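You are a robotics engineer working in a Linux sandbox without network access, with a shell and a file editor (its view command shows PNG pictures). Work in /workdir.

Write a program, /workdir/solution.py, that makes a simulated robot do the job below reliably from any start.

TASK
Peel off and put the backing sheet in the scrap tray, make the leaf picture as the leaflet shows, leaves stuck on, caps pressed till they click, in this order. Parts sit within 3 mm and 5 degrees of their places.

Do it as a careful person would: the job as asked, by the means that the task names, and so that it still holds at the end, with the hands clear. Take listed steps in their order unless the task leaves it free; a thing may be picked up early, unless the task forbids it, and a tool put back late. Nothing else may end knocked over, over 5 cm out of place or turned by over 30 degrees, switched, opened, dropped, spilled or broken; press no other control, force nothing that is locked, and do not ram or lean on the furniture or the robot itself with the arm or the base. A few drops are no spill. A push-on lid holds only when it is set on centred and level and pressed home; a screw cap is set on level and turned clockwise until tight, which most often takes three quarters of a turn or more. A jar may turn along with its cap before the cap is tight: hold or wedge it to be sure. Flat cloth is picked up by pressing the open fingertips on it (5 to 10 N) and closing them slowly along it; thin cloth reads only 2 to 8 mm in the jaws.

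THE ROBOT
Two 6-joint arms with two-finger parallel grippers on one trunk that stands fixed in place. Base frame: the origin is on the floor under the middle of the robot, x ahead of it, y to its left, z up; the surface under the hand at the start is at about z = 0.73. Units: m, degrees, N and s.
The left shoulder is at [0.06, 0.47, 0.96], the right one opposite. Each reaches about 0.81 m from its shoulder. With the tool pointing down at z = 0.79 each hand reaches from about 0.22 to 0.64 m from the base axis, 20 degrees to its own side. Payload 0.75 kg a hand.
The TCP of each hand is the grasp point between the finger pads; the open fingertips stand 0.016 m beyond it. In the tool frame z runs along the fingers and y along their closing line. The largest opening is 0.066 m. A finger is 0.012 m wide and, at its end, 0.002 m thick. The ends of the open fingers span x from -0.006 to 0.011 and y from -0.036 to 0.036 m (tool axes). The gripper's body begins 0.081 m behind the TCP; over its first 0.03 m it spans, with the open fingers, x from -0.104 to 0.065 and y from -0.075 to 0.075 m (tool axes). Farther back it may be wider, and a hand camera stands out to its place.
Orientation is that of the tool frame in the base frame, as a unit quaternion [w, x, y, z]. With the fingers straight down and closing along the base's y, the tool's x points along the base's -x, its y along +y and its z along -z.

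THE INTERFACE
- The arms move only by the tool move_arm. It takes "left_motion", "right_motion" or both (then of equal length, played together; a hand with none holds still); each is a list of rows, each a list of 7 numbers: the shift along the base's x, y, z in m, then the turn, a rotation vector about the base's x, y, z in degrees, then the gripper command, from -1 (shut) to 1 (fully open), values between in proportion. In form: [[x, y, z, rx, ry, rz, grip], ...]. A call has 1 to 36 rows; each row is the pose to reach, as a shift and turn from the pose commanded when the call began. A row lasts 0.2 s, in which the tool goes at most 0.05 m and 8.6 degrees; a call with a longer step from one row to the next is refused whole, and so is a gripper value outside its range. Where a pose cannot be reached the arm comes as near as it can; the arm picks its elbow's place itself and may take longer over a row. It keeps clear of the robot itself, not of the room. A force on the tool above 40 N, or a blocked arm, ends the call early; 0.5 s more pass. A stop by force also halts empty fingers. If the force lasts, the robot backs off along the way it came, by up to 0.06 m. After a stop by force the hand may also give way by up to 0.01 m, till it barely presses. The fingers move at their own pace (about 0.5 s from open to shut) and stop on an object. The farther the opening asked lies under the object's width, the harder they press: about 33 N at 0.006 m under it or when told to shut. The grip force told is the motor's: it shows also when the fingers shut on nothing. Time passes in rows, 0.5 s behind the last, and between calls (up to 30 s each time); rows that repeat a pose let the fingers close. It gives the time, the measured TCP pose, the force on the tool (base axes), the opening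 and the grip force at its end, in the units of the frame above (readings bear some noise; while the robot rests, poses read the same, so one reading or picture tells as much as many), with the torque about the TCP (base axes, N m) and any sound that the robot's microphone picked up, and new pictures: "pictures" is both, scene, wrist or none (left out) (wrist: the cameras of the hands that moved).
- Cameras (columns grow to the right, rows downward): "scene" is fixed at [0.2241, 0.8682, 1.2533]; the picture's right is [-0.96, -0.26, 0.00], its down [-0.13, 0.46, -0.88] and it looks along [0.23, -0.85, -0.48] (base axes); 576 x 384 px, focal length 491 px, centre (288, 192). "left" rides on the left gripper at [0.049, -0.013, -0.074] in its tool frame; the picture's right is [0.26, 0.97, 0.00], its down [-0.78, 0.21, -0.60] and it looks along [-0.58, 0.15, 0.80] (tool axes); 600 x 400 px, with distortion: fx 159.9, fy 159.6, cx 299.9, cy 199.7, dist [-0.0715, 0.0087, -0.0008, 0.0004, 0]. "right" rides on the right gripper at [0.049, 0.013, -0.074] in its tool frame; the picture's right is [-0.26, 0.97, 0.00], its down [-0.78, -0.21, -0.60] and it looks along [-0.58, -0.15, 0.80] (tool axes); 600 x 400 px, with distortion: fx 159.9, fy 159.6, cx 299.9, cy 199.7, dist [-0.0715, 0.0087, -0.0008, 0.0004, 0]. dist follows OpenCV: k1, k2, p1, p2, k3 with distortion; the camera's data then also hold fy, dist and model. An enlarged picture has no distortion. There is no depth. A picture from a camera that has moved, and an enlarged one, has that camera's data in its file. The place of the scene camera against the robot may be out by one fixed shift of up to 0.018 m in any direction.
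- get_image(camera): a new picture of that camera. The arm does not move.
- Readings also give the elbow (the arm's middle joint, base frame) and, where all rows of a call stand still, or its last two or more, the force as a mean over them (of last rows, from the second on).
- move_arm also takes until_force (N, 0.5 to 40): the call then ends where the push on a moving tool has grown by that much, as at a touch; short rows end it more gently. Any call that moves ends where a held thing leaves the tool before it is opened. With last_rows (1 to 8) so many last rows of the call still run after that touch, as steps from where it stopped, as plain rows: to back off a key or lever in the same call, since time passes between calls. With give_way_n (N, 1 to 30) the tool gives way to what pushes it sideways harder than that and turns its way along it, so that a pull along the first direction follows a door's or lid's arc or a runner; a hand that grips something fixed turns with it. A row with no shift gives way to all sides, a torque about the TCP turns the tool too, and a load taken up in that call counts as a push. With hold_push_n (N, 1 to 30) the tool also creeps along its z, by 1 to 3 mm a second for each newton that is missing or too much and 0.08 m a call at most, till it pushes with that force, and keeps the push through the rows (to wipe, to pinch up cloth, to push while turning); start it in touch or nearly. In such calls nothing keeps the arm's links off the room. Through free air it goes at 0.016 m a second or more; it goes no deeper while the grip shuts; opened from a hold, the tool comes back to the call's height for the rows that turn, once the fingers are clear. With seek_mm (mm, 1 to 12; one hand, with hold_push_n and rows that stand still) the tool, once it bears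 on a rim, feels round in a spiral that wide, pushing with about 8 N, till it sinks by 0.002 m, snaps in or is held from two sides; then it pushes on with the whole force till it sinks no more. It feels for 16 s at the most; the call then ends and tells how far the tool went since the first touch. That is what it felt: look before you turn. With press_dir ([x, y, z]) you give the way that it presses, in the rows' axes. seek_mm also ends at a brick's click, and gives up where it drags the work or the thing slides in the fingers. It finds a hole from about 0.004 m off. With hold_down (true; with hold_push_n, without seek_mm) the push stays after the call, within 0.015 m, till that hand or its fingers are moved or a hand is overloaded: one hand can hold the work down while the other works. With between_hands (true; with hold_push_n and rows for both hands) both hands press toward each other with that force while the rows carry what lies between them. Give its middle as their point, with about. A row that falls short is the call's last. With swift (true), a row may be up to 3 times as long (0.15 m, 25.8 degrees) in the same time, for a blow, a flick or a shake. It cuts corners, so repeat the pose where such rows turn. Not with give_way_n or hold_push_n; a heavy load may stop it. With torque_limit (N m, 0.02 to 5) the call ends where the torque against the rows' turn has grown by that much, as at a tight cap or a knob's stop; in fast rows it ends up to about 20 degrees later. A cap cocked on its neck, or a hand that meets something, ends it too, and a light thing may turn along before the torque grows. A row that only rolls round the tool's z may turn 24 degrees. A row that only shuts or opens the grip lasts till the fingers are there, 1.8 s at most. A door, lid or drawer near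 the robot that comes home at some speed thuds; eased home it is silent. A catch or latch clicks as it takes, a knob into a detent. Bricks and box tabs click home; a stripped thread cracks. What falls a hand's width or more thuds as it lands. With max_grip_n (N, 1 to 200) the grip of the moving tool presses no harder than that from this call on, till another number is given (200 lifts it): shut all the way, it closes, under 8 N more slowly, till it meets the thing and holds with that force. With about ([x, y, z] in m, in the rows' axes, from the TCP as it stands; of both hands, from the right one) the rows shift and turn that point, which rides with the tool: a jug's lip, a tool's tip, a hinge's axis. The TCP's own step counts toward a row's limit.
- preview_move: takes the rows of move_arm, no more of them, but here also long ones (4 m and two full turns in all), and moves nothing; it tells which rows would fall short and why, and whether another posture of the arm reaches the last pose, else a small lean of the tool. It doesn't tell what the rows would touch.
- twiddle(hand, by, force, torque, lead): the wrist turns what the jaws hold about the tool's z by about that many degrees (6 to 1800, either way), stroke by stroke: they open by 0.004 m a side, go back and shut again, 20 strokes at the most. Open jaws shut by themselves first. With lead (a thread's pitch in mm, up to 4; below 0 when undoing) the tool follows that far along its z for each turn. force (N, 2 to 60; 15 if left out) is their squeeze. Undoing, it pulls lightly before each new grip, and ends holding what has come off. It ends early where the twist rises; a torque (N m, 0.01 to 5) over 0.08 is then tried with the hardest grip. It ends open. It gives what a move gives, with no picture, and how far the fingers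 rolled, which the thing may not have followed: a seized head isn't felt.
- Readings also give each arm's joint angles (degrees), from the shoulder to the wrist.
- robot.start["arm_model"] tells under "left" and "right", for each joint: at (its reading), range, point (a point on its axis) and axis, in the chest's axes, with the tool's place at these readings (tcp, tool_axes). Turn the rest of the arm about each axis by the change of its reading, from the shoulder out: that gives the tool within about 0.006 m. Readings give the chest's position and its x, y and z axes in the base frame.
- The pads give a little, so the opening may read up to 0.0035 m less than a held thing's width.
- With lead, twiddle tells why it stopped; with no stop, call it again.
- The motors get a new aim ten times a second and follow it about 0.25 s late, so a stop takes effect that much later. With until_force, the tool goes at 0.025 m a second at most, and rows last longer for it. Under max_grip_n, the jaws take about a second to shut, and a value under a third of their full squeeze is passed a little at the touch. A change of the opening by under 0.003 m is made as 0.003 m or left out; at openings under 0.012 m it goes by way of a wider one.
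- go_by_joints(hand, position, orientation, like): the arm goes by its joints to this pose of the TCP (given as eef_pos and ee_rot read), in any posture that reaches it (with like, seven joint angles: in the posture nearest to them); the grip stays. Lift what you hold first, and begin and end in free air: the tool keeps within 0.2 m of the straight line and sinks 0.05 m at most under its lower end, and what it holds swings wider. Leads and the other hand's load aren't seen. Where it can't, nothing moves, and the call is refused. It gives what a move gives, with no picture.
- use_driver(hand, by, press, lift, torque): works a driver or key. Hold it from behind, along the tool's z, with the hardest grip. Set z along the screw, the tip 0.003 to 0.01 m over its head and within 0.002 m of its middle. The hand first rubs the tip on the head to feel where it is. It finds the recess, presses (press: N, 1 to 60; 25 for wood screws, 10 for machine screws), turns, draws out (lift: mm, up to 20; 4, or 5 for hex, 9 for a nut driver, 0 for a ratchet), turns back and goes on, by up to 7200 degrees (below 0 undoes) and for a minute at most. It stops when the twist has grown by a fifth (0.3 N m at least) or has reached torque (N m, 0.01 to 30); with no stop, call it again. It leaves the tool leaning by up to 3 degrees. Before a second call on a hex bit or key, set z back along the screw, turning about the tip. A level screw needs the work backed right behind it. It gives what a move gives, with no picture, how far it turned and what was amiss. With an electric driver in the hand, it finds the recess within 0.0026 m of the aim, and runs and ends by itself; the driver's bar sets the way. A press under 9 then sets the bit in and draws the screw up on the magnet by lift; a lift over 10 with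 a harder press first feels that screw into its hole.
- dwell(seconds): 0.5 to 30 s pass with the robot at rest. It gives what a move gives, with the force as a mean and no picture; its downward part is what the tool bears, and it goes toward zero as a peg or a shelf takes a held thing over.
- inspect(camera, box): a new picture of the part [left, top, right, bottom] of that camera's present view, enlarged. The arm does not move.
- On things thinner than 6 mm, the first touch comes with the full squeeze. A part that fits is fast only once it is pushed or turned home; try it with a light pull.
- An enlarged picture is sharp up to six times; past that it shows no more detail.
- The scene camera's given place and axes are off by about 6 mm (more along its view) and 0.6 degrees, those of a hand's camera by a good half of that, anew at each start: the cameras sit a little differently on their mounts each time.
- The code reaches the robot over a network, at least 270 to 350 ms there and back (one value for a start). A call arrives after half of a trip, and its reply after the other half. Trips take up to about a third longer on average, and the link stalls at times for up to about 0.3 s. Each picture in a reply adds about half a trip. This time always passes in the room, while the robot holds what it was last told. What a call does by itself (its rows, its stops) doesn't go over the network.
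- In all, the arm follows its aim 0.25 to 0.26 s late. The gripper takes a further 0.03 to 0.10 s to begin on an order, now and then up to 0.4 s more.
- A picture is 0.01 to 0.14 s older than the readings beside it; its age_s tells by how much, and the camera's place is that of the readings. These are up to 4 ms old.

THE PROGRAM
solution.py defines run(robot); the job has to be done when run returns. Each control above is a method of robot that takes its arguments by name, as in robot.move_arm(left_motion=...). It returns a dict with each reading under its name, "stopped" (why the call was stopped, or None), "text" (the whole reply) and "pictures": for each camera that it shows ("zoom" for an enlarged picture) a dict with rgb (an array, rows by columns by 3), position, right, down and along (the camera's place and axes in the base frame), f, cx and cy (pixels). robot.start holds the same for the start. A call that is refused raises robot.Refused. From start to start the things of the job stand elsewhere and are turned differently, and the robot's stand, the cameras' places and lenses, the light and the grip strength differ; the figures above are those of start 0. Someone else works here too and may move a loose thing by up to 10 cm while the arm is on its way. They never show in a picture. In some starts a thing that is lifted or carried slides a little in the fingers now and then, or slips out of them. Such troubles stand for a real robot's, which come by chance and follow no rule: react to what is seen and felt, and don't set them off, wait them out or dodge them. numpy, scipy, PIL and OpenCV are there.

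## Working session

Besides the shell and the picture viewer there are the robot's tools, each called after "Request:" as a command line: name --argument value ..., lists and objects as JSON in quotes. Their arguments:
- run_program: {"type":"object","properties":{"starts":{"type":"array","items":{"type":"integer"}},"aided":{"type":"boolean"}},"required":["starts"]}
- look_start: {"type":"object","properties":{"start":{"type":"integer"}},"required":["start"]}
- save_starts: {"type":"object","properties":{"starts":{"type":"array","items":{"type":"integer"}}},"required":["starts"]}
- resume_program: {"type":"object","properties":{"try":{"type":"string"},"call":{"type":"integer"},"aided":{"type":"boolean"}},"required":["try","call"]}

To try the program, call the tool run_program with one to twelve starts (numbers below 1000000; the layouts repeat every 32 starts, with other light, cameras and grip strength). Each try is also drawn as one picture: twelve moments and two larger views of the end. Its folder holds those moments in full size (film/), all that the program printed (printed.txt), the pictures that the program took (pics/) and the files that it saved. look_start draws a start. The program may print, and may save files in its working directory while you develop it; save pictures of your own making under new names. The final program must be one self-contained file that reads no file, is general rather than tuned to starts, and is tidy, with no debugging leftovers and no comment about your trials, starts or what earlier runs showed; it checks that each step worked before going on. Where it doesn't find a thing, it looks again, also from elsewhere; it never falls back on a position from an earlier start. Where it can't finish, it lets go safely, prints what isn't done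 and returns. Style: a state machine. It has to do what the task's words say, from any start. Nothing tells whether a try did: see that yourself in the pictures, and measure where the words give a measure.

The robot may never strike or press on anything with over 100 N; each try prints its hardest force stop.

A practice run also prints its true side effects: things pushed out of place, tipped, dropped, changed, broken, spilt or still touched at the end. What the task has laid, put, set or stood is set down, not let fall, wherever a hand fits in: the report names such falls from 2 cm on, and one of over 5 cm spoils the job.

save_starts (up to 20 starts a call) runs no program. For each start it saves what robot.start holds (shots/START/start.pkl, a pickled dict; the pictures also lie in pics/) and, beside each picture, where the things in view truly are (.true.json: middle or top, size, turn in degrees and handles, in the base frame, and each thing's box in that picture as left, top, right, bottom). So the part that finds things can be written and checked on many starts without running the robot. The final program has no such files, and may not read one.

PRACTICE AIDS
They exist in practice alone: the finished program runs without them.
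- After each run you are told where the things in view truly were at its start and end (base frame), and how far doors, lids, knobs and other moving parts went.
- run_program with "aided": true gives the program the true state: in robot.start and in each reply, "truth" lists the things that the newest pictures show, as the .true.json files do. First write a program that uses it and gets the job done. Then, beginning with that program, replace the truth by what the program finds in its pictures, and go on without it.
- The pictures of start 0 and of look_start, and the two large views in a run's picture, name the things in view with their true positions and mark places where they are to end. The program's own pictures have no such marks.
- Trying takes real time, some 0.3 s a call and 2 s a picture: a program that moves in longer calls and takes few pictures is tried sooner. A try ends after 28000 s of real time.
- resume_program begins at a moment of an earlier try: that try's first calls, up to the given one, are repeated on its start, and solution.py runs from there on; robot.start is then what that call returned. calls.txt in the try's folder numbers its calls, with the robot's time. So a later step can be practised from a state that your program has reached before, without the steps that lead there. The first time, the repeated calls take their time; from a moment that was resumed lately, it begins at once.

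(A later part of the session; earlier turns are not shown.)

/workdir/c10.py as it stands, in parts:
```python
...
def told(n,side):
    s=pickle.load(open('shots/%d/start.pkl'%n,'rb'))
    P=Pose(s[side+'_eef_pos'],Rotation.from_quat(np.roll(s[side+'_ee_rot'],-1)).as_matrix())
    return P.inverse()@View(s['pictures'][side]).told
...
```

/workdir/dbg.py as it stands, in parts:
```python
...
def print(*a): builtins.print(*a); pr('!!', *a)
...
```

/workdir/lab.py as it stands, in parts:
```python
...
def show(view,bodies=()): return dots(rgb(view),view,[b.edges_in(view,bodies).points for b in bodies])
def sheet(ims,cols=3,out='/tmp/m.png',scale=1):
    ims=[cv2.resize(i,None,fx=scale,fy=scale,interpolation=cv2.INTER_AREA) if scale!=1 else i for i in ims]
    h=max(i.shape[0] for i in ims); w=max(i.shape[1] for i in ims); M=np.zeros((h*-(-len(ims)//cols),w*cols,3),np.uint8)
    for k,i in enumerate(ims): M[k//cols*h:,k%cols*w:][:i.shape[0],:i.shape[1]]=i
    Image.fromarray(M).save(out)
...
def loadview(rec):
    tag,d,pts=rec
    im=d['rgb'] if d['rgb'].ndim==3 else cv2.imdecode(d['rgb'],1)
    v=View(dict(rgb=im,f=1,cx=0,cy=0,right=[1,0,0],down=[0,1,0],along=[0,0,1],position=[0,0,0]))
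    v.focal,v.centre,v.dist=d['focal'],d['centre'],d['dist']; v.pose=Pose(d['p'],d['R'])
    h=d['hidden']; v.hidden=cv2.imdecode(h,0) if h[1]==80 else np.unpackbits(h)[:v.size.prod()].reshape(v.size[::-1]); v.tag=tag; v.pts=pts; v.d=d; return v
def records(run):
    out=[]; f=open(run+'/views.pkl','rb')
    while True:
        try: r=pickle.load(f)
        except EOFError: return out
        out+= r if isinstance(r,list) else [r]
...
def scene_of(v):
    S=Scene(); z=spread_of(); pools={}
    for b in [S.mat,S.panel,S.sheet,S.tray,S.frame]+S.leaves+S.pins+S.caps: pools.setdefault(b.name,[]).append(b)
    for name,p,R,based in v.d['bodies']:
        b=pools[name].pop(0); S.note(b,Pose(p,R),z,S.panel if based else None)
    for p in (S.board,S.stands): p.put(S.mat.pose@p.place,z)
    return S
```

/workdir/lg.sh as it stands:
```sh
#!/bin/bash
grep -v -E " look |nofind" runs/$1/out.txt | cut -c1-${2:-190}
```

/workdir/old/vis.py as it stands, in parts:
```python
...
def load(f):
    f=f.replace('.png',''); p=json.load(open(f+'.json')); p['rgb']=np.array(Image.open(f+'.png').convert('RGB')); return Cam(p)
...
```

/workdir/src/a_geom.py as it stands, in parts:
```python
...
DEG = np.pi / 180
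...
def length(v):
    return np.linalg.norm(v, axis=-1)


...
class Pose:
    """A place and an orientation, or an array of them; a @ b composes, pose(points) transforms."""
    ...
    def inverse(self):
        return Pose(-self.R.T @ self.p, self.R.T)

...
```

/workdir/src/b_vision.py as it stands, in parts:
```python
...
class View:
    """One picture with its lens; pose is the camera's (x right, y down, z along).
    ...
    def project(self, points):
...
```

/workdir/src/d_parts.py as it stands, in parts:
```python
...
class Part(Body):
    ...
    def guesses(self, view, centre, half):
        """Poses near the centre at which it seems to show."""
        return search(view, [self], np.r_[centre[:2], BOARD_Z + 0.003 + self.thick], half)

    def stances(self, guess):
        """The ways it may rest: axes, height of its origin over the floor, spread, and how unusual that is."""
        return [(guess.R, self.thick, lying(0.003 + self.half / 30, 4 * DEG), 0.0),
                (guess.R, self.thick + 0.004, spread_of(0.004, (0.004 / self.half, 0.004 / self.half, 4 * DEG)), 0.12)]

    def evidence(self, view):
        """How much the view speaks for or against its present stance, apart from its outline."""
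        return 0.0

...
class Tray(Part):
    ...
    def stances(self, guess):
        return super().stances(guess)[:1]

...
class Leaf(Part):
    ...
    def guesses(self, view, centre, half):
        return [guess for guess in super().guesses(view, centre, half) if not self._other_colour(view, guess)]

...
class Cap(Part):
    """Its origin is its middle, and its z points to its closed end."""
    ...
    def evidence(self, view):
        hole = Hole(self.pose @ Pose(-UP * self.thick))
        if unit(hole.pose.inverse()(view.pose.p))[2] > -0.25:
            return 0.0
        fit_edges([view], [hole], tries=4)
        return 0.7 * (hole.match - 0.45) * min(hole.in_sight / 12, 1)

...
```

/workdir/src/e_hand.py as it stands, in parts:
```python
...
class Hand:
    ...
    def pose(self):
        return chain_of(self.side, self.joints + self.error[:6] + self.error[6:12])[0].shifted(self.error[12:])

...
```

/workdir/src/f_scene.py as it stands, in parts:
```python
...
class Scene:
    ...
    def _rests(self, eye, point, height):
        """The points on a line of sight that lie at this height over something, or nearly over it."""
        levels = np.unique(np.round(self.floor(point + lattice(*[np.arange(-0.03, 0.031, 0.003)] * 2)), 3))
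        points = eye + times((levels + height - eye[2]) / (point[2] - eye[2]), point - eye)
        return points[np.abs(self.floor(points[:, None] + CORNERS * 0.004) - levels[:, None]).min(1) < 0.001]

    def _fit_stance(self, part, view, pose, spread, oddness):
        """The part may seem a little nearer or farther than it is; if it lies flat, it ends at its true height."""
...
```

View /tmp/m.png

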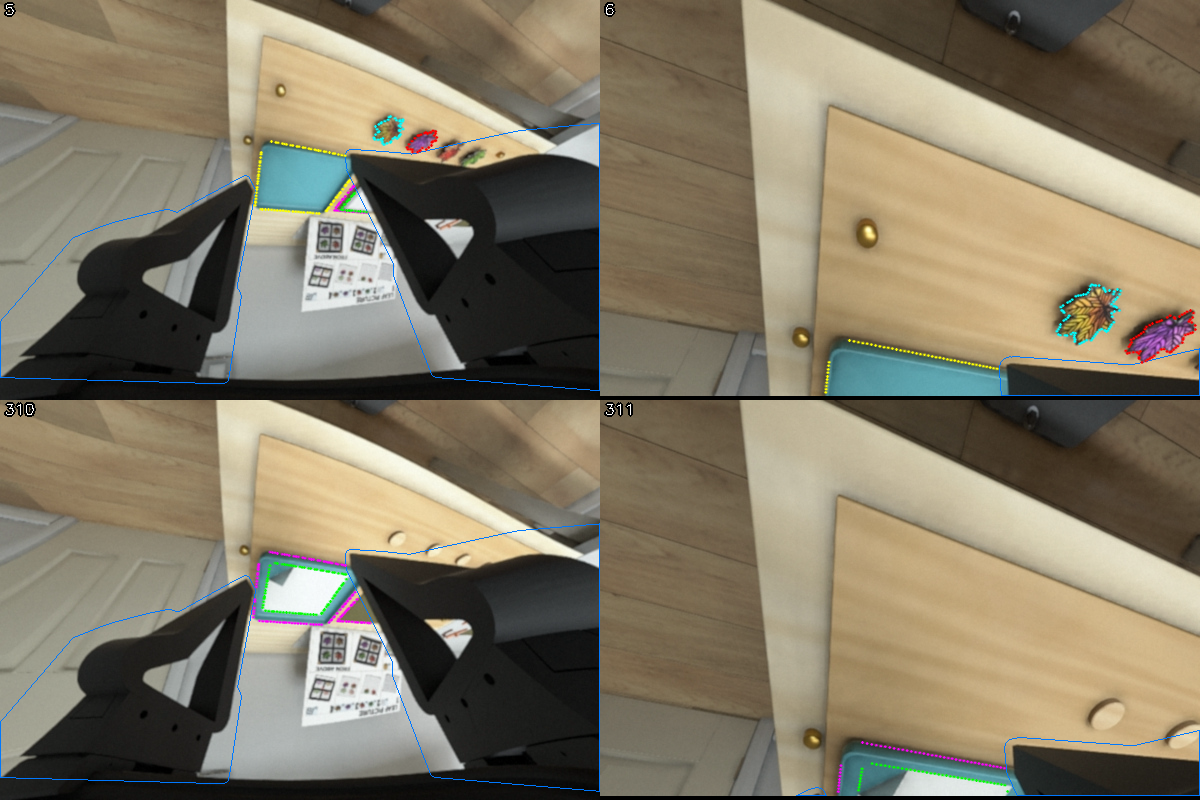

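```bash
cd /workdir; ls runs/042_start34/pics | head -60; grep -n -i -E "inspect|get_image" runs/042_start34/calls.txt | head -20; cat src/b_vision.py
```

```text
000_left.json
000_left.png
000_right.json
000_right.png
000_scene.json
000_scene.png
004_right.json
004_right.png
005_zoom.json
005_zoom.png
008_right.json
008_right.png
009_right.json
009_right.png
010_zoom.json
010_zoom.png
013_right.json
013_right.png
014_zoom.json
014_zoom.png
015_zoom.json
015_zoom.png
017_zoom.json
017_zoom.png
019_right.json
019_right.png
021_zoom.json
021_zoom.png
022_zoom.json
022_zoom.png
023_zoom.json
023_zoom.png
024_zoom.json
024_zoom.png
026_zoom.json
026_zoom.png
030_left.json
030_left.png
031_zoom.json
031_zoom.png
034_left.json
034_left.png
035_zoom.json
035_zoom.png
037_left.json
037_left.png
039_zoom.json
039_zoom.png
040_zoom.json
040_zoom.png
041_zoom.json
041_zoom.png
044_left.json
044_left.png
045_zoom.json
045_zoom.png
046_zoom.json
046_zoom.png
047_zoom.json
047_zoom.png
4:4 8.0 s inspect
8:8 14.7 s inspect
11:11 19.6 s inspect
12:12 23.4 s inspect
13:13 25.1 s inspect
16:16 29.7 s inspect
17:17 32.9 s inspect
18:18 33.7 s inspect
19:19 34.5 s inspect
20:20 35.4 s inspect
24:24 43.8 s inspect
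27:27 48.8 s inspect
30:30 53.5 s inspect
31:31 55.5 s inspect
32:32 57.3 s inspect
35:35 61.7 s inspect
36:36 62.7 s inspect
37:37 63.6 s inspect
38:38 64.5 s inspect
39:39 65.5 s inspect
# ---------------------------------------------------------------- pictures

def disc(radius):
    return cv2.getStructuringElement(cv2.MORPH_ELLIPSE, (2 * radius + 1,) * 2)


class View:
    """One picture with its lens; pose is the camera's (x right, y down, z along).

    Colours have a fourth channel, blue against red, which shadows leave alone."""

    def __init__(self, picture):
        rgb = picture["rgb"].astype(np.float32)
        self.colour = np.dstack([rgb, np.minimum(150 * (rgb[..., 2] + 6) / (rgb[..., 0] + 6), 255)])
        self.focal = np.array([picture["f"], picture.get("fy", picture["f"])], float)
        self.centre = np.array([picture["cx"], picture["cy"]], float) - 0.5
        self.dist = np.array(picture.get("dist", np.zeros(5)), float)
        self.size = np.array(rgb.shape[1::-1])
        u, _, v = np.linalg.svd(np.array([picture["right"], picture["down"], picture["along"]]).T)
        self.pose = self.told = Pose(picture["position"], u @ v)
        self.hidden = np.zeros(rgb.shape[:2], np.uint8)

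    def project(self, points):
        local = (points - self.pose.p) @ self.pose.R
        z = np.maximum(local[..., 2], np.maximum(length(local[..., :2]) / 3.2, 1e-6))
        x, y = local[..., 0] / z, local[..., 1] / z
        k1, k2, p1, p2, k3 = self.dist
        r2 = x * x + y * y
        k = 1 + r2 * (k1 + r2 * (k2 + r2 * k3))
        return np.stack([x * k + 2 * p1 * x * y + p2 * (r2 + 2 * x * x),
                         y * k + 2 * p2 * x * y + p1 * (r2 + 2 * y * y)], -1) * self.focal + self.centre

    def shows(self, pixels, margin=3):
        inside = np.all((pixels >= margin) & (pixels <= self.size - 1 - margin), axis=-1)
        at = np.clip(pixels, 0, self.size - 1).astype(int)
        return inside & (self.hidden[at[..., 1], at[..., 0]] == 0)

    def sample(self, pixels, speck=0):
        """Colours at a grid of pixels, with light specks up to this many pixels wide taken out."""
        brush = disc(min(int(speck / 2), 15))
        at = pixels.astype(np.float32)
        return cv2.remap(cv2.morphologyEx(self.colour, cv2.MORPH_OPEN, brush), at[..., 0], at[..., 1],
                         cv2.INTER_LINEAR, borderMode=cv2.BORDER_REPLICATE)

    def from_above(self, centre, half, cell):
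        """A level square of points round the centre, their colours, and which of them are in sight."""
        run = np.arange(-half, half, cell)
        points = centre + lattice(run, run)
        pixels = self.project(points)
        return points, self.sample(pixels), self.shows(pixels)

    def hide(self, corners, margin=0.002):
        """Masks the convex body with these corners."""
        shares = np.linspace(0, 1, 7)[:, None, None, None]
        pixels = self.project(corners[:, None] * shares + corners * (1 - shares)).reshape(-1, 2)
        hull = cv2.convexHull(np.clip(pixels, -3000, 3000).astype(np.int32))
        cv2.fillConvexPoly(self.hidden, hull, 1)
        width = 2 * margin * self.focal[0] / max(length(corners - self.pose.p).mean(), 0.08)
        cv2.polylines(self.hidden, [hull], True, 1, max(1, int(width)))


class Edges:
    """Points on a body's edges, with their direction and outward side."""

    def __init__(self, points, tangents, outward):
        self.points = np.reshape(points, (-1, 3))
        self.tangents, self.outward = (np.broadcast_to(a, self.points.shape) for a in (tangents, outward))

    @staticmethod
    def joined(pieces):
        return Edges(*map(np.vstack, zip(*((e.points, e.tangents, e.outward) for e in pieces))))

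    def __len__(self):
        return len(self.points)

    def __getitem__(self, keep):
        return Edges(self.points[keep], self.tangents[keep], self.outward[keep])

    def placed(self, pose):
        return Edges(pose(self.points), self.tangents @ pose.R.T, self.outward @ pose.R.T)


class Body:
    """Something with a pose to be fitted; spread holds the twists (columns) of one standard deviation.

    It may ride on a base. Its colour, weighted by a row of contrast, grows outward across its edges.
    Light markings on it are up to speck wide."""

    half, speck = 0.1, 0.0
    contrast = np.array([[0.4, 0.4, 0.2, 0.0]])

    def __init__(self, pose=None, spread=np.zeros((6, 0)), outline=None):
        self.base, self.local, self.spread, self.outline = None, pose, spread, outline
        self.support, self.in_sight = 0.0, 0

    @property
    def pose(self):
        return self.base.pose @ self.local if self.base else self.local

    @pose.setter
    def pose(self, pose):
        self.local = self.base.pose.inverse() @ pose if self.base else pose

    @property
    def match(self):
        """The share of the edges in sight that the last fit found."""
        return self.support / max(self.in_sight, 12)

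    def put(self, pose, spread, base=None):
        self.base = base
        self.pose, self.spread = pose, spread

    def loosen(self, spread):
        axes, sizes, _ = np.linalg.svd(np.hstack([self.spread, spread]), full_matrices=False)
        self.spread = (axes * sizes)[:, sizes > 1e-7]

    def silhouette(self, eye):
        """Its edges as seen from the eye, both in its own frame."""
        return self.outline

    def covers(self, points, eye):
        """Which of the points it hides from the eye."""
        return np.zeros(len(points), bool)

    def edges_in(self, view, others=()):
        """The edges that show in the view, no more than one to a few pixels."""
        edges = self.silhouette(self.pose.inverse()(view.pose.p)).placed(self.pose)
        pixels = view.project(edges.points)
        large = self.half * view.focal[0] > 8 * length(self.pose.p - view.pose.p)
        apart = np.isin(np.arange(len(edges)), np.unique(pixels // 3 @ [1, 10000], return_index=True)[1])
        edges = edges[view.shows(pixels) & apart & large]
        for other in others:
            if other is not self and len(edges):
                edges = edges[~other.covers(edges.points, view.pose.p)]
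        return edges


def spread_of(shift=0.0, angle=0.0):
    """Spread with independent shifts along and turns about the outer axes."""
    sigma = np.r_[np.broadcast_to(shift, 3), np.broadcast_to(angle, 3)]
    return np.diag(sigma)[:, sigma > 0]


def lying(shift, yaw):
    return spread_of((shift, shift, 0), (0, 0, yaw))


def edge_candidates(view, pixels, normals, contrast, reach, speck):
    """The four best steps in colour along each normal: their offsets (pixels) and strengths (0 to 1)."""
    offsets = np.arange(-reach - 3, reach + 3.01, 0.5)
    line = pixels[:, None] + offsets[:, None] * normals[:, None]
    aside = 1.2 * np.c_[-normals[:, 1], normals[:, 0]][:, None]
    colours = sum(np.split(view.sample(np.vstack([line - aside, line, line + aside]), speck), 3)) / 3
    slope = 6 * gaussian_filter1d(colours, 1.8, axis=1, order=1)
    step = (slope @ contrast.T).max(-1)
    strength = (slope / (gaussian_filter1d(colours, 3.0, axis=1) + 12) @ contrast.T).max(-1)[:, 6:-6]
    before, here, after = step[:, 5:-7], step[:, 6:-6], step[:, 7:-5]
    peak = (here >= before) & (here > after) & (here > 4) & view.shows(line[:, 6:-6], 1)
    where = offsets[6:-6] + 0.25 * (before - after) / np.minimum(before - 2 * here + after, -1e-6)
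    strength = np.where(peak & (strength > 0.08), strength, 0)
    best = np.argsort(-strength, axis=1)[:, :4]
    strength = np.take_along_axis(strength, best, 1)
    return np.take_along_axis(where, best, 1), np.minimum(strength / np.maximum(0.3, 0.6 * strength[:, :1]), 1)


def fit_edges(views, bodies, carrier=None, screens=(), tries=16):
    """Moves the bodies, and the carrier of the cameras, till their edges lie on those in the views.

    Their poses and spreads are the prior and become the result; screens only hide. Returns the coordinates
    of the carrier's correction along its prior spread, and their covariance."""
    carrier = carrier or Body(Pose())
    everyone = [carrier] + sorted(bodies, key=lambda body: body.base is not None)
    priors = [body.local for body in everyone]
    mounts = [carrier.pose.inverse() @ view.pose for view in views]
    ends = np.cumsum([0] + [body.spread.shape[1] for body in everyone])
    slots = {body: slice(a, b) for body, a, b in zip(everyone, ends, ends[1:])}
    z, covariance = np.zeros(ends[-1]), np.eye(ends[-1])
    rng = np.random.default_rng(0)

    def measure(view, body, edges, narrowing):
        pixels = view.project(edges.points)
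        per_metre = np.stack([view.project(edges.points + 1e-5 * e) - pixels for e in np.eye(3)], -1) / 1e-5
        normals = unit(turned(per_metre, edges.tangents))[:, ::-1] * [1, -1]
        normals *= np.sign((normals * turned(per_metre, edges.outward)).sum(1) + 1e-12)[:, None]
        pull = np.einsum("ni,nij->nj", normals, per_metre)
        rows = np.zeros((len(edges), len(z)))
        for mover, sign in ((carrier, -1), (body, 1), (body.base, 1)):
            if mover in slots:
                rows[:, slots[mover]] = sign * np.c_[pull, np.cross(edges.points - mover.pose.p, pull)] @ mover.spread
        reach = np.clip(2.5 * narrowing * length(rows), 3, 70)
        where, strength = edge_candidates(view, pixels, normals, body.contrast, int(reach.max()),
                                          body.speck * np.median(length(pull)))
        grain = np.maximum(np.clip(view.focal[0] / 700, 0.7, 1.3), length(pull) * (0.0002 + body.speck / 10))
        owner = np.full(len(edges), everyone.index(body))
        return rows, where, strength * (np.abs(where) <= reach[:, None]), reach, grain, owner

    def descend(step):
        for share in (1 / 3, 1 / 4, 1 / 6, 1 / 9, 1 / 14, 1 / 24, 0, 0):
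            scale = np.maximum(reach * share, grain)
            fits = strength / (1 + ((where - (rows @ step)[:, None]) / scale[:, None]) ** 2) ** 2
            weighted = rows.T * (fits.max(1) / scale ** 2 / 2)
            information = weighted @ rows + np.eye(len(z))
            step = np.linalg.solve(information, weighted @ where[np.arange(len(rows)), fits.argmax(1)] - z)
        return fits.max(1).sum() - 0.5 * (z + step) @ (z + step), step, information, fits.max(1)

    for body in bodies:
        body.support, body.in_sight = 0.0, 0
    for narrowing in (1.0, 0.25, 0.0):
        seen = [(view, body, body.edges_in(view, [*bodies, *screens])) for view in views for body in bodies]
        found = [measure(view, body, edges, narrowing) for view, body, edges in seen if len(edges)]
        if not found:
            break
        rows, where, strength, reach, grain, owner = map(np.concatenate, zip(*found))
        starts = [0 * z] + [0.9 * rng.normal(size=len(z)) for _ in range(tries * (narrowing == 1))]
        _, step, information, fits = max(map(descend, starts), key=lambda result: result[0])
        z, covariance = z + step, np.linalg.inv(information)
        for index, (body, prior) in enumerate(zip(everyone, priors)):
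            body.local = prior
            body.pose = body.pose.moved(body.spread @ z[slots[body]])
            body.support, body.in_sight = fits[owner == index].sum(), (owner == index).sum()
        for view, mount in zip(views, mounts):
            view.pose = carrier.pose @ mount
    for body, slot in slots.items():
        body.spread = body.spread @ np.linalg.cholesky(covariance[slot, slot])
    return z[slots[carrier]], covariance[slots[carrier], slots[carrier]]


def peaks(scores, width, least, count):
    """Indices of the highest local maxima."""
    tops = np.argwhere((scores == maximum_filter(scores, width)) & (scores > least))
    return sorted(map(tuple, tops), key=lambda index: -scores[index])[:count]


def search(view, bodies, centre, half, count=3):
    """The likeliest poses, near the centre and on its level, of flat bodies that lie on top of each other."""
    cell, border = bodies[0].half / 28, 42
    points, colours, seen = view.from_above(centre, half + border * cell, cell)
    colours = gaussian_filter(colours, (0.8, 0.8, 0))
    yaws = np.arange(0, bodies[0].symmetry, 5 * DEG)
    size = len(points) - 2 * border
    scores = np.zeros((len(yaws), size, size), np.float32)
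    for body in bodies:
        slopes = np.stack(np.gradient(colours, axis=(0, 1))) / (colours + 12) @ body.contrast.T
        steepness = np.hypot(*slopes) + 1e-6
        weight = np.minimum(steepness / 0.1, 1) * seen[..., None]
        responses = [gaussian_filter(maximum_filter((weight * np.maximum(
            np.tensordot(along(way)[:2], slopes, 1) / steepness, 0) ** 6).max(-1), 2), 0.7)
            for way in np.arange(24) * 15 * DEG]
        outline = body.outline[::len(body.outline) // 120 + 1]
        for score, yaw in zip(scores, yaws):
            edges = outline.placed(Pose.flat(0 * UP, yaw))
            ways = np.round(bearing(edges.outward) / (15 * DEG)).astype(int) % 24
            for way, (i, j) in zip(ways, np.round(edges.points[:, :2] / cell).astype(int) + border):
                score += responses[way][i:i + size, j:j + size] / len(edges) / len(bodies)
    return [Pose.flat(points[i + border, j + border], wrap(yaws[k], bodies[0].symmetry))
            for k, i, j in peaks(scores, (5, 15, 15), 0.2, count)]
```

```bash
cd /workdir; cat src/e_hand.py src/c_grip.py
```

```text
# ---------------------------------------------------------------- the hands

OFFSET_SIGMA = np.array([2.5, 1.2, 1.8, 3.0, 2.0, 2.5]) * DEG
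PLAY_SIGMA = np.array([0.08, 0.2, 0.2, 0.25, 0.3, 0.4]) * DEG
SHIFT_SIGMA = np.array([0.015, 0.015, 0.004])
SCATTER = np.array([0.055, 0.13, 0.25, 0.1, 0.18, 0.12]) * DEG
STIFFNESS = np.array([2.5, 4.5, 4.8, 1.2, 2.6, 1.0]) / DEG
FINGER_BOX = [210, 100, 390, 220]
TRUNK_X = 0.148
HAND_CORNERS = np.array([(0.094, 0.025, -0.092), (0.094, -0.025, -0.092), (0.028, 0.102, -0.07),
                         (0.028, -0.102, -0.07), (0.053, 0, -0.185)])


class Link:
    """The robot, its newest readings, and how many clicks it has heard."""

    def __init__(self, robot):
        self.robot = robot
        self.readings = dict(robot.start)
        self.clicks = 0

    def call(self, control, **arguments):
        try:
            reply = getattr(self.robot, control)(**arguments)
        except self.robot.Refused as refusal:
            raise Setback(f"the robot refused {control}: {refusal}")
        self.readings.update(reply)
        self.clicks += any(line.startswith("heard") and ("snap" in line or "click" in line)
                           for line in reply["text"].splitlines())
        return reply


def friction(joints):
    """How far each joint trails its aim while it slides."""
    reach = np.sin(joints[1] + 0.2) + np.sin(joints[1] + joints[2])
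    return np.array([0.12, 0.2 + 0.43 * reach, 0.5, 0.17, 0.25, 0.12]) * DEG - 0.8 * SCATTER


def between(start, end, shares, point):
    """Tool poses that take a point of the tool straight from start to end, never turning to face the robot."""
    a, b = heading_of(start), heading_of(end)
    first, last = turn(-UP * a) @ start.R, turn(-UP * b) @ end.R
    axes = turn(times(a + shares * (b - a), UP)) @ turn(times(shares, turn_of(last @ first.T))) @ first
    return Pose(start(point) + times(shares, end(point) - start(point)), axes) @ Pose(-point)


class Hand:
    """One arm with its gripper and camera.

    The joints' readings are off by a fixed part and by play; both are estimated from pictures, so that
    pose is where the tool truly is. The joints are soft: each is aimed ahead by its friction and by its sag,
    which is learnt from the readings. hold is the pose of the held part in the tool frame."""

    def __init__(self, link, side):
        self.link, self.side, self.sign = link, side, np.sign(SHOULDER[side][1])
        self.mount, self.wide, self.calibrated, self.located = None, None, False, False
        self.error = np.zeros(15)
        self.covariance = np.diag(np.r_[OFFSET_SIGMA, PLAY_SIGMA, SHIFT_SIGMA] ** 2)
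        self.joints = self.aim = joints_of(side, self._read_pose())
        self.sag = np.zeros(6)
        self.opening = OPENING
        self.held, self.hold = None, None

    def reading(self, name):
        return self.link.readings[f"{self.side}_{name}"]

    def _read_pose(self):
        return Pose(self.reading("eef_pos"), Rotation.from_quat(np.roll(self.reading("ee_rot"), -1)).as_matrix())

    @property
    def gap(self):
        return self.reading("finger_gap")

    @property
    def pose(self):
        return chain_of(self.side, self.joints + self.error[:6] + self.error[6:12])[0].shifted(self.error[12:])

    def joints_for(self, tool):
        return joints_of(self.side, tool.shifted(-self.error[12:])) - self.error[:6] - self.error[6:12]

    def strain(self, tools):
        """0 where the arm takes a pose with ease, 1 at the limit of a joint or close to the trunk."""
        joints = self.joints_for(tools)
        _, shoulder, elbow, roll, pitch, twist = np.moveaxis(joints, -1, 0) / DEG
        room = chain_of(self.side, joints)[0][..., None](HAND_CORNERS)[..., 0].min(-1) - TRUNK_X
        beyond = length(tools((0, 0, -HAND_LENGTH)) - SHOULDER[self.side]) - 0.59
        return np.max([abs(twist) / 1500, (shoulder - 52) / 16, (55 - elbow) / 27, (elbow - 140) / 25, (abs(roll) - 40) / 40,
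                       (25 - pitch) / 13, (pitch - 100) / 20, (abs(twist) - 135) / 30, (0.04 - room) / 0.03,
                       (abs(heading_of(tools)) / DEG - 85) / 45], 0) + 30 * np.maximum(beyond, 0)

    def _moved_to(self, joints):
        """Takes new joint readings; the further a joint went, the less is known of its play."""
        travel = np.abs(joints - self.joints)
        kept = np.exp(-travel / (3 * DEG))
        fade = np.r_[np.ones(6), kept, np.ones(3)]
        noise = np.r_[travel * 0.002 * DEG, PLAY_SIGMA ** 2 * (1 - kept ** 2), np.zeros(3)]
        self.error = self.error * fade
        self.covariance = self.covariance * np.outer(fade, fade) + np.diag(noise)
        self.joints = joints

    def _play(self, aims, **options):
        """Runs rows that take the joints' aim through these values."""
        start, tools = chain_of(self.side, self.aim)[0], chain_of(self.side, aims)[0]
        twists = np.array([np.zeros(6)] + [tools[row] - start for row in range(len(aims))])
        rows = []
        for last, twist in zip(twists, twists[1:]):
            count = int(max(length((twist - last)[:3]) / 0.045, length((twist - last)[3:]) / (8 * DEG))) + 1
            rows += [[*t[:3], *t[3:] / DEG, 2 * self.opening / OPENING - 1]
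                     for t in np.linspace(last, twist, count + 1)[1:]]
        reply = self.link.call("move_arm", **{f"{self.side}_motion": np.array(rows).tolist()}, **options)
        self._moved_to(joints_of(self.side, self._read_pose()))
        self.aim = self.joints if reply["stopped"] else aims[-1]
        if reply["stopped"]:
            raise Setback(f"the {self.side} arm was stopped: {reply['stopped']}")
        return reply

    def _drive(self, path, trust, loads=0.0, **options):
        """Takes the joints along the path, aiming ahead of each moving one by its friction and its load."""
        here, lead, aims = self.joints, np.zeros(6), []
        for joints in path:
            going = np.abs(joints - here) > 0.01 * DEG
            lead = np.where(going, np.sign(joints - here) * friction(joints), lead)
            here = np.where(going, joints, here)
            aims.append(here + self.sag + lead)
        reply = self._play(np.array(aims) + loads / STIFFNESS, **options)
        if "out of reach" in reply["text"]:
            self.aim = self.joints + self.sag
        else:
            self.sag = self.sag + trust * (here - self.joints)
        return reply

    def move(self, *goals, step=0.02, trust=0.9):
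        """Takes the fingertips along straight lines through the goals, easing into each."""
        path, start = [], self.pose
        for goal in goals:
            swing = abs(heading_of(goal) - heading_of(start)) + length(goal.R[2] - start.R[2])
            count = int(max(length(goal.p - start.p) / step, swing / (6 * DEG))) + 1
            shares = np.r_[np.arange(1, count), count - np.array([0.4, 0.12, 0])] / count
            path += list(self.joints_for(between(start, goal, shares, FINGER_TIP)))
            start = goal
        for rows in np.array_split(path, len(path) // (9 if self.held else 22) + 1):
            self._drive(rows, trust)

    def miss(self, goal, point):
        """The shift of a point of the tool, and the turn, that are left to go."""
        return np.r_[goal(point) - self.pose(point), (goal - self.pose)[3:]]

    def nudge(self, goal, point, weights, trust=0.35):
        """One small step toward the goal, made with as few joints as will do: each brings its scatter."""
        pose, jacobian = chain_of(self.side, self.joints)
        effect = np.vstack([jacobian[:3] + np.cross(jacobian[3:].T, pose.R @ point).T, jacobian[3:]]) / weights[:, None]
        wanted, best = self.miss(goal, point) / weights, (np.inf, None)
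        for used in np.ndindex((2,) * 6):
            columns = effect * used
            step = np.linalg.solve(columns.T @ columns + 1000 * np.eye(6), columns.T @ wanted)
            left = length(wanted - effect @ step)
            cost = left ** 2 + 100 * max(left - 0.7, 0) + np.sum((columns * SCATTER) ** 2)
            if cost < best[0]:
                best = (cost, step)
        return self._drive([self.joints + best[1]], trust)

    def settle(self, goal, point=FINGER_TIP, across=0.0007, height=0.001, angle=1.0 * DEG):
        """Steps a point of the tool to the goal, within these tolerances."""
        weights, sag = np.array([across, across, height, angle, angle, angle]), self.sag
        for _ in range(12):
            if length(self.miss(goal, point) / weights) < 1:
                return
            self.nudge(goal, point, weights)
        self.sag = sag
        if length(self.miss(goal, point) / weights) > 3:
            raise Setback(f"the {self.side} hand doesn't get where it should")

    def press(self, goal, point, force):
        """Goes toward the goal and then builds up a downward push at a point of the tool."""
        path = self.joints_for(between(self.pose, goal, np.minimum(np.arange(1, 9) / 3, 1), point))
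        pose, jacobian = chain_of(self.side, path[-1])
        load = jacobian.T @ np.r_[-UP, np.cross(pose.R @ point, -UP)]
        return self._drive(path, 0, times(force * np.clip((np.arange(8) - 2) / 4, 0, 1), load))

    def relax(self):
        return self._drive([self.joints] * 2, 0)

    def open_to(self, gap):
        if gap != self.opening:
            self.opening = gap
            self.relax()

    def _placed(self, view):
        view.pose = self.pose @ self.mount.pose @ Pose(R=self.wide.told.R.T @ view.told.R)
        for solid in finger_solids(self.gap):
            view.hide(self.pose(solid))
        return view

    def _enlarged(self, box):
        return View(self.link.call("inspect", camera=self.side, box=[int(v) for v in box])["pictures"]["zoom"])

    def picture(self):
        self.wide = View(self._drive([self.joints], 0, pictures="wrist")["pictures"][self.side])
        self.mount = self.mount or Body(self._read_pose().inverse() @ self.wide.told, spread_of(0.006, 0.007))
        return self._placed(self.wide)

    def zoom(self, points):
        """An enlarged picture that shows the points; it follows a plain picture from the same place."""
        pixels = np.clip(self.wide.project(points), 0, self.wide.size)
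        low, high = pixels.min(0), pixels.max(0)
        half = np.clip(np.max((high - low) / self.wide.size) * 0.5, 1 / 12, 0.35) * self.wide.size
        middle = np.clip((low + high) / 2, half, self.wide.size - half)
        return self._placed(self._enlarged(np.r_[middle - half, middle + half]))

    def calibrate(self):
        """Finds how the camera sits on the hand, from where it sees the fingertips."""
        self.picture()
        view = self._enlarged(FINGER_BOX)
        view.pose = self.mount.pose @ Pose(R=self.wide.told.R.T @ view.told.R)
        mount, fingers = Body(self.mount.pose, self.mount.spread), Body(Pose(), outline=finger_edges(self.gap))
        fit_edges([view], [fingers], mount, tries=80)
        if fingers.match > 0.8:
            self.mount, self.calibrated = mount, True
        return self.calibrated

    def doubt(self, share):
        """Forgets a share of what is known about the arm's errors."""
        self.covariance = self.covariance + np.diag((share * np.r_[OFFSET_SIGMA, PLAY_SIGMA, SHIFT_SIGMA]) ** 2)

    def fit(self, views, bodies, screens=(), tries=16):
        """Fits the bodies and this hand's own pose to its views."""
        jacobian = chain_of(self.side, self.joints)[1]
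        root = np.linalg.cholesky(self.covariance)
        carrier = Body(self.pose, np.hstack([jacobian, jacobian, np.eye(6, 3)]) @ root)
        step, covariance = fit_edges(views, bodies, carrier, screens, tries)
        self.error = self.error + root @ step
        self.covariance = root @ covariance @ root.T + np.diag(np.r_[np.zeros(6), (PLAY_SIGMA / 4) ** 2, np.zeros(3)])
# ---------------------------------------------------------------- the gripper

OPENING = 0.066
FINGER_TIP = np.array([0.0034, 0.0, 0.016])
PAD = np.array([(0.0215, 0, -0.046), (0.0082, 0, 0.016), (-0.0014, 0, 0.016), (-0.023, 0, -0.046)])


def finger_edges(gap):
    """The edges of both fingertips that stand against the background, in the tool frame."""
    front, back = PAD[1:3] + LEFT * gap / 2
    lines = ((front, back - front, (0, -1, 1), np.linspace(0.2, 0.8, 6)),
             (back, 0.03 * np.array([-0.345, 0.093, -1]), (-0.5, -1, 0), np.linspace(0.1, 1, 12)),
             (front + LEFT * 0.0022, 0.03 * np.array([0.207, 0.424, -1]), (1, 0.5, 0.5), np.linspace(0.08, 0.8, 12)))
    return Edges.joined(Edges((start + times(shares, run) + 0.00012 * unit(outward)) * mirror, unit(run) * mirror,
                              unit(outward) * mirror)
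                        for start, run, outward, shares in lines for mirror in ([1, 1, 1], [1, -1, 1]))


def finger_solids(gap):
    """Convex pieces that cover both fingers, in the tool frame."""
    blade = [(0.0082, 0, 0.016), (0.0082, 0.0022, 0.016), (-0.0014, 0, 0.016), (-0.0014, 0.0022, 0.016),
             (0.0215, 0.003, -0.046), (0.0215, 0.029, -0.046), (-0.023, 0.006, -0.046), (-0.023, 0.029, -0.046)]
    root = [(x, y, z) for x, z in ((0.018, -0.033), (0.0275, -0.038), (0.031, -0.048), (0.022, -0.072),
                                   (-0.028, -0.072), (-0.022, -0.043)) for y in (0.003, 0.03)]
    return [(piece + LEFT * gap / 2) * [1, side, 1] for piece in (blade, root) for side in (1, -1)]


def gripper_points(gap):
    """Points on the ends of the open fingers and under the far edge of the gripper's body, in the tool frame."""
    return np.array([(PAD[tip] + share * (PAD[root] - PAD[tip]) + LEFT * (gap / 2 + out)) * [1, side, 1]
                     for tip, root in ((1, 0), (2, 3)) for side in (1, -1)
                     for share, out in ((0, -0.003), (0, 0.0022), (0.1, 0.005), (0.25, 0.009), (0.45, 0.014))]
                    + [(-0.104, y, -0.076) for y in np.linspace(-0.07, 0.07, 11)])


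def tips_at(point, heading, tilt=0.0):
    """The tool pose that puts the middle of the fingertips at the point."""
    return Pose(point, tool_axes(heading, tilt)) @ Pose(-FINGER_TIP)


def pad_point(tilt, depth):
    """The middle of the pads, in the tool frame, on the level that lies this far above their lowest corner."""
    axes = tool_axes(0, tilt)
    x, _, z = axes @ PAD.T
    low, level = z.argmin(), z.min() + depth
    return axes.T @ [(np.interp(level, z[low::-1], x[low::-1]) + np.interp(level, z[low:], x[low:])) / 2, 0, level]


def pads_at(point, heading, tilts, depth):
    """Tool poses that centre the pads on the point, with their lowest corner this far under it."""
    middles = np.reshape([pad_point(tilt, depth) for tilt in np.ravel(tilts)], (*np.shape(tilts), 3))
    return Pose(point, tool_axes(heading, tilts)) @ Pose(-middles)
```

```bash
cd /workdir; ls runs/042_start34/pics | tail -12; python - <<'E'
from lab import *
ims=[np.array(Image.open('runs/042_start34/pics/%s_zoom.png'%n).convert('RGB')) for n in ('021','022','023','024','026')]
import glob
ims.append(np.array(Image.open(sorted(glob.glob('runs/042_start34/pics/*_zoom.png'),key=lambda s:int(s.split('/')[-1].split('_')[0]))[-1]).convert('RGB')))
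sheet(ims,3,scale=.7)
E
```

```text
985_zoom.json
985_zoom.png
987_left.json
987_left.png
988_zoom.json
988_zoom.png
991_right.json
991_right.png
992_zoom.json
992_zoom.png
993_zoom.json
993_zoom.png
```

View /tmp/m.png

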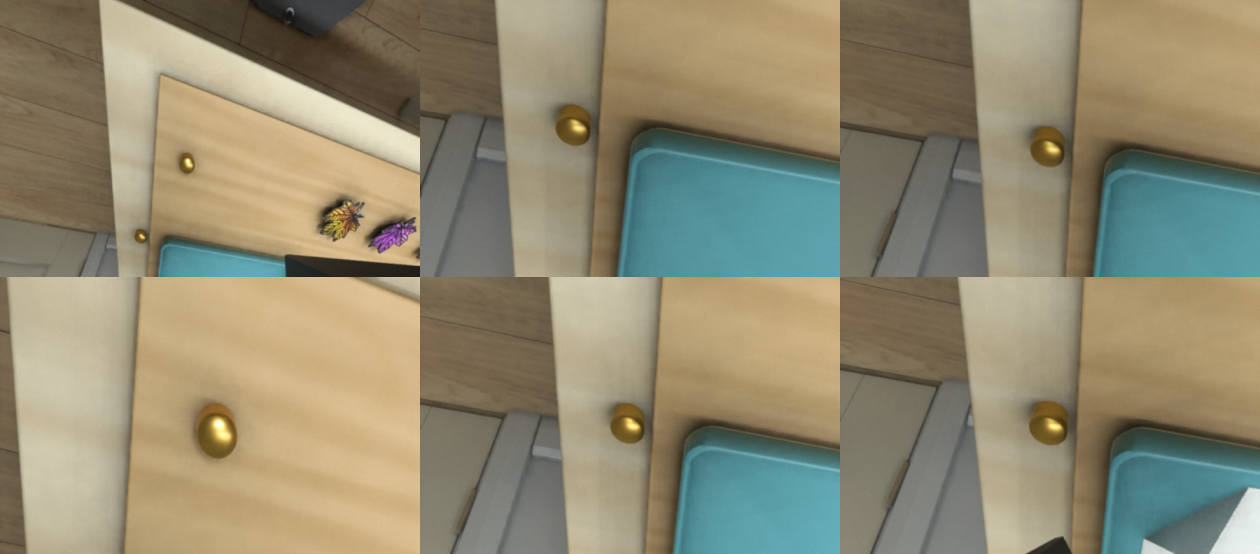

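```bash
cd /workdir; cat > c11.py <<'E'
from lab import *
import sys
def pic(run,n):
    d=json.load(open('%s/pics/%s.json'%(run,n))); d['rgb']=np.array(Image.open('%s/pics/%s.png'%(run,n)).convert('RGB')); return View(d)
run='runs/042_start34'; R=records(run); ims=[]
for rec,a,b in ((6,'021_zoom','023_zoom'),(311,'992_zoom','993_zoom')):
    v=loadview(R[rec]); S=scene_of(v); A,B=pic(run,a),pic(run,b)
    B.pose=Pose(v.pose.p,v.pose.R@A.told.R.T@B.told.R)
    cap=Cap(); centre=S.mat.pose((-.17,-.31,0))
    G=cap.guesses(v,centre,.115); print([(S.mat.pose.inverse()(g.p)*1e3).round() for g in G])
    g=min(G,key=lambda g:length(B.project(g.p)-B.size/2)); res=[]
    for axes,h,sp,odd in cap.stances(g):
        for pt in S._rests(B.pose.p,g.p,h):
            s=S._fit_stance(cap,B,Pose(pt,axes),sp,odd); res.append((s,cap.match,cap.in_sight,cap.evidence(B),cap.pose.lean/DEG,S.mat.pose.inverse()(cap.pose.p)*1e3,show(B,[cap])))
    for r in res[:4]+sorted(res,key=lambda r:-r[0])[:3]: print(np.round(r[:5],2),r[5])
    ims+=[res[0][6][100:300,200:400],max(res,key=lambda r:r[0])[6][100:300,200:400]]
sheet(ims,4,scale=1.5)
E
python c11.py
```

```text
[array([-272., -270.,    2.]), array([ -90., -364.,    2.]), array([-182., -329.,    2.])]
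[ 0.04  0.04 52.    0.    0.  ] [ -86.26 -365.17   -4.  ]
[ -0.22   0.04  52.    -0.24 180.  ] [ -85.84 -364.53   -4.  ]
[-0.33  0.04 52.   -0.3  90.  ] [ -87.13 -365.03   -2.5 ]
[-0.02  0.3  51.   -0.24 90.  ] [ -87.5  -368.37   -2.5 ]
[ 0.19  0.27 51.    0.   90.  ] [ -88.23 -368.18   -2.5 ]
[ 0.13  0.26 52.    0.   35.05] [ -88.28 -368.46   -1.03]
[ 0.04  0.04 52.    0.    0.  ] [ -86.26 -365.17   -4.  ]
[array([-271., -261.,    2.]), array([ -92., -365.,    2.])]
[ 0.34  0.34 54.    0.    0.  ] [ -87.76 -370.3    -4.  ]
[ -0.15   0.06  53.    -0.19 180.  ] [ -87.98 -367.36   -4.  ]
[ 0.2   0.52 53.   -0.23 90.  ] [ -88.89 -370.38   -2.5 ]
[-0.07  0.28 52.   -0.27 90.  ] [ -89.4  -368.41   -2.5 ]
[ 0.51  0.59 53.    0.   90.  ] [ -90.81 -369.83   -2.5 ]
[ 0.34  0.34 54.    0.    0.  ] [ -87.76 -370.3    -4.  ]
[ 0.33  0.46 48.    0.   34.28] [ -90.15 -369.94   -0.43]
```

View /tmp/m.png

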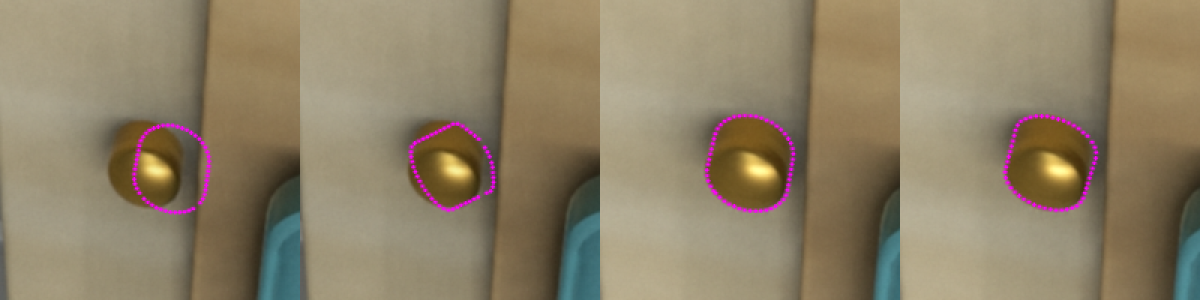

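```bash
cd /workdir; ./lg.sh 042_start58 200 | grep -v -E "nudge|start \[" | sed -n '1,400p' | awk '/PRESS_CAP/{f=1} f' | head -90
```

```text
PRESS_CAP c333 t482.3 
  REACH_FOR c333 t482.3 cap left cost 0.00 tilt 0>0 head -30>-39 to [-114.  110.   20.] y-40 l0
    find cap 0.87/51 [-210.  214.    5.] y-2 l0 0.4s
    picked gap 0.0139 [ 0.   0.  -0.1  0.  -0.2 -0.1]
    sink 6 [ 0.5  0.1 11.6  0.9  0.5 -0.3] [ 1.9 -1.9  7.8  0.3  0.2 -0.3]
    sink 8 [ 0.3 -0.2 11.5  0.4  0.2  0.1] [ 1.4 -1.2  7.2 -0.  -0.1  0. ]
    sink 10 [-0.1  0.3 11.3  0.5  0.5 -0.2] [ 1.3 -0.9  1.2 -0.3 -0.5 -0.2]
   REPLY 427 597.9 ['heard: snap']
     press 18 [ 0.9 -0.1 -0.5 -0.2 -0.1 -0.1] [-1.7, 2.5, 19.6]
PRESS_CAP c432 t603.2 
  REACH_FOR c432 t603.2 cap right cost 0.20 tilt -18>-18 head -50>-79 to [-115.  -56.   20.] y-80 l0
    find cap 0.67/31 [-231. -282.   -4.] y-2 l0 2.4s
   REPLY 450 633.1 ['stopped in row 1 (right hand): the force on the tool passed its limit at 40 N (the readings are from after the stop); the commanded pose is now the measured one']
!! Setback: the right arm was stopped: stopped in row 1 (right hand): the force on the tool passed its limit at 40 N (the readings are from after the stop); the commanded pose is now the measured one
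  BACK_OFF c450 t633.1 
PRESS_CAP c451 t635.4 
  REACH_FOR c451 t635.4 cap right cost 0.16 tilt 12>12 head 10>61 to [-115.  -56.   20.] y60 l0
    find cap 0.88/53 [-126. -295.    5.] y-2 l0 0.7s
    picked gap 0.0136 [-0.3 -0.  -0.6 -0.   0.  -0.1]
    sink 10 [ 0.1 -0.6 11.4 -0.5  0.2  0.5] [ 0.8  0.4  1.1  0.  -0.  -0.1]
   REPLY 487 688.0 ['heard: snap']
     press 18 [-0.4 -1.3  1.1  0.2 -0.1 -0.4] [10.6, 14.9, 8.1]
PRESS_CAP c492 t693.4 
  REACH_FOR c492 t693.4 cap left cost 0.22 tilt 12>12 head -90>-29 to [ 53. 108.  20.] y-30 l0
    find cap 0.78/53 [-192.  371.   -4.] y-2 l0 0.9s
    picked gap 0.0139 [-0.3  0.  -0.4  0.1 -0.2  0.5]
    sink 9 [-0.1  0.  11.2 -0.5 -1.1 -0. ] [ 0.8  0.3  1.8 -0.5 -1.1  0.2]
   REPLY 538 763.7 ['heard: snap']
     press 18 [ 0.9  0.8  0.2  0.1 -0.   0.1] [-9.2, 4.1, 21.6]
PRESS_CAP c543 t769.1 
  REACH_FOR c543 t769.1 frame left cost 0.09 tilt 6>6 head 2>2 to [-60. 161.  14.] y0 l0
      before fingers 0 believed [  33.  -133.8    0.     0.     0.    -0.4] hand [455.7 106.5 763.7] 
      after fingers [ 0.1  0.3 -0.2  0.  -0.   0. ] 0.011 
      before fingers 0.022 believed [-2.7 -0.5  0.   0.   0.   0.2] hand [419.6 241.  764.1] 
      after fingers [-0.6  0.2 -0.2  0.   0.1  0. ] 0.022 
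  SLID [-2.8  0.1  0.   0.   0.   0.2] 
  REACH_FOR c561 t801.6 cap right cost 17.76 tilt 0>0 head 40>60 to [-210.  -99.    5.] y58 l0
!! Setback: no hand can take the cap where it should go
  BACK_OFF c561 t801.6 
PRESS_CAP c562 t804.1 
  REACH_FOR c562 t804.1 cap right cost 17.76 tilt 0>0 head 40>60 to [-210.  -99.    5.] y58 l0
!! Setback: no hand can take the cap where it should go
  BACK_OFF c562 t804.1 
PRESS_CAP c563 t806.3 
  REACH_FOR c563 t806.3 cap right cost 17.76 tilt 0>0 head 40>60 to [-210.  -99.    5.] y58 l0
!! Setback: no hand can take the cap where it should go
  BACK_OFF c563 t806.3 
PRESS_CAP c564 t808.6 
  REACH_FOR c564 t808.6 cap right cost 17.76 tilt 0>0 head 40>60 to [-210.  -99.    5.] y58 l0
!! Setback: no hand can take the cap where it should go
  BACK_OFF c564 t808.6 
SURVEY c565 t810.9 
    find scrap tray 0.98/83 [  -1. -243.   19.] y0 l0 1.2s
    find cap 0.85/52 [-231. -280.    5.] y-2 l0 4.8s
PEEL c578 t831.6 
LAY_LEAF c578 t831.6 
LAY_FRAME c578 t831.6 
PRESS_CAP c578 t831.6 
  REACH_FOR c578 t831.6 cap right cost 0.05 tilt -6>-6 head 40>60 to [-210.  -99.    5.] y58 l0
    find cap 0.75/51 [-231. -280.    5.] y-2 l0 1.8s
    picked gap 0.0139 [ 0.3 -0.   0.2  0.1 -0.2 -0.5]
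    find cap 0.86/51 [-210.  -99.    5.] y-2 l0 2.3s
  REACH_FOR c615 t882.3 cap left cost 0.08 tilt 12>12 head -60>-28 to [21. 77. 20.] y-30 l0
    find cap 0.84/53 [-209.  -99.    5.] y-2 l0 2.2s
    picked gap 0.0136 [ 1.  -0.   0.6 -0.   0.5 -0.2]
    sink 12 [ 0.4  0.3 10.3 -0.1  0.3  0.2] [ 0.7 -0.3  1.5 -0.   0.3  0.3]
   REPLY 657 948.1 ['heard: snap']
     press 18 [-0.6  0.7  0.1  0.2 -0.1  0.2] [6.9, -4.1, 9.5]
PRESS_CAP c662 t953.6 
CENTRE_PANEL c662 t953.6 
  REACH_FOR c666 t960.4 frame left cost 0.23 tilt 24>24 head 2>2 to [-1.  0. 14.] y-0 l0
      before fingers 0 believed [-67.9 158.2   0.    0.    0.    0.4] hand [417.  240.2 765.2] 
      after fingers [-0.   0.5 -0.  -0.1  0.1 -0. ] 0.011 
      SLOW settle
      before fingers 0.022 believed [-0.5 -1.3  0.   0.   0.   0.1] hand [485.2  82.3 764.7] 
      after fingers [ 1.5  0.1  0.1 -0.  -0.6  0.2] 0.022 
  SLID [-0.6 -0.4  0.   0.   0.   0.4] 
CENTRE_PANEL c698 t1007.8 
CHECK c702 t1012.6 
    placed red leaf 0.53 [ 1.6 -0.3  0.1]
    placed green leaf 0.09 [-0.   0.  -0.5]
    placed orange leaf 0.14 [-0.3  0.1 -0.7]
    placed purple leaf 0.08 [ 0.2 -0.   0.1]
    placed frame 0.31 [0.7 0.6 0. ]
!! The leaf picture is finished.
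END t 1018.0 calls 703 real 743 cpu 86
```

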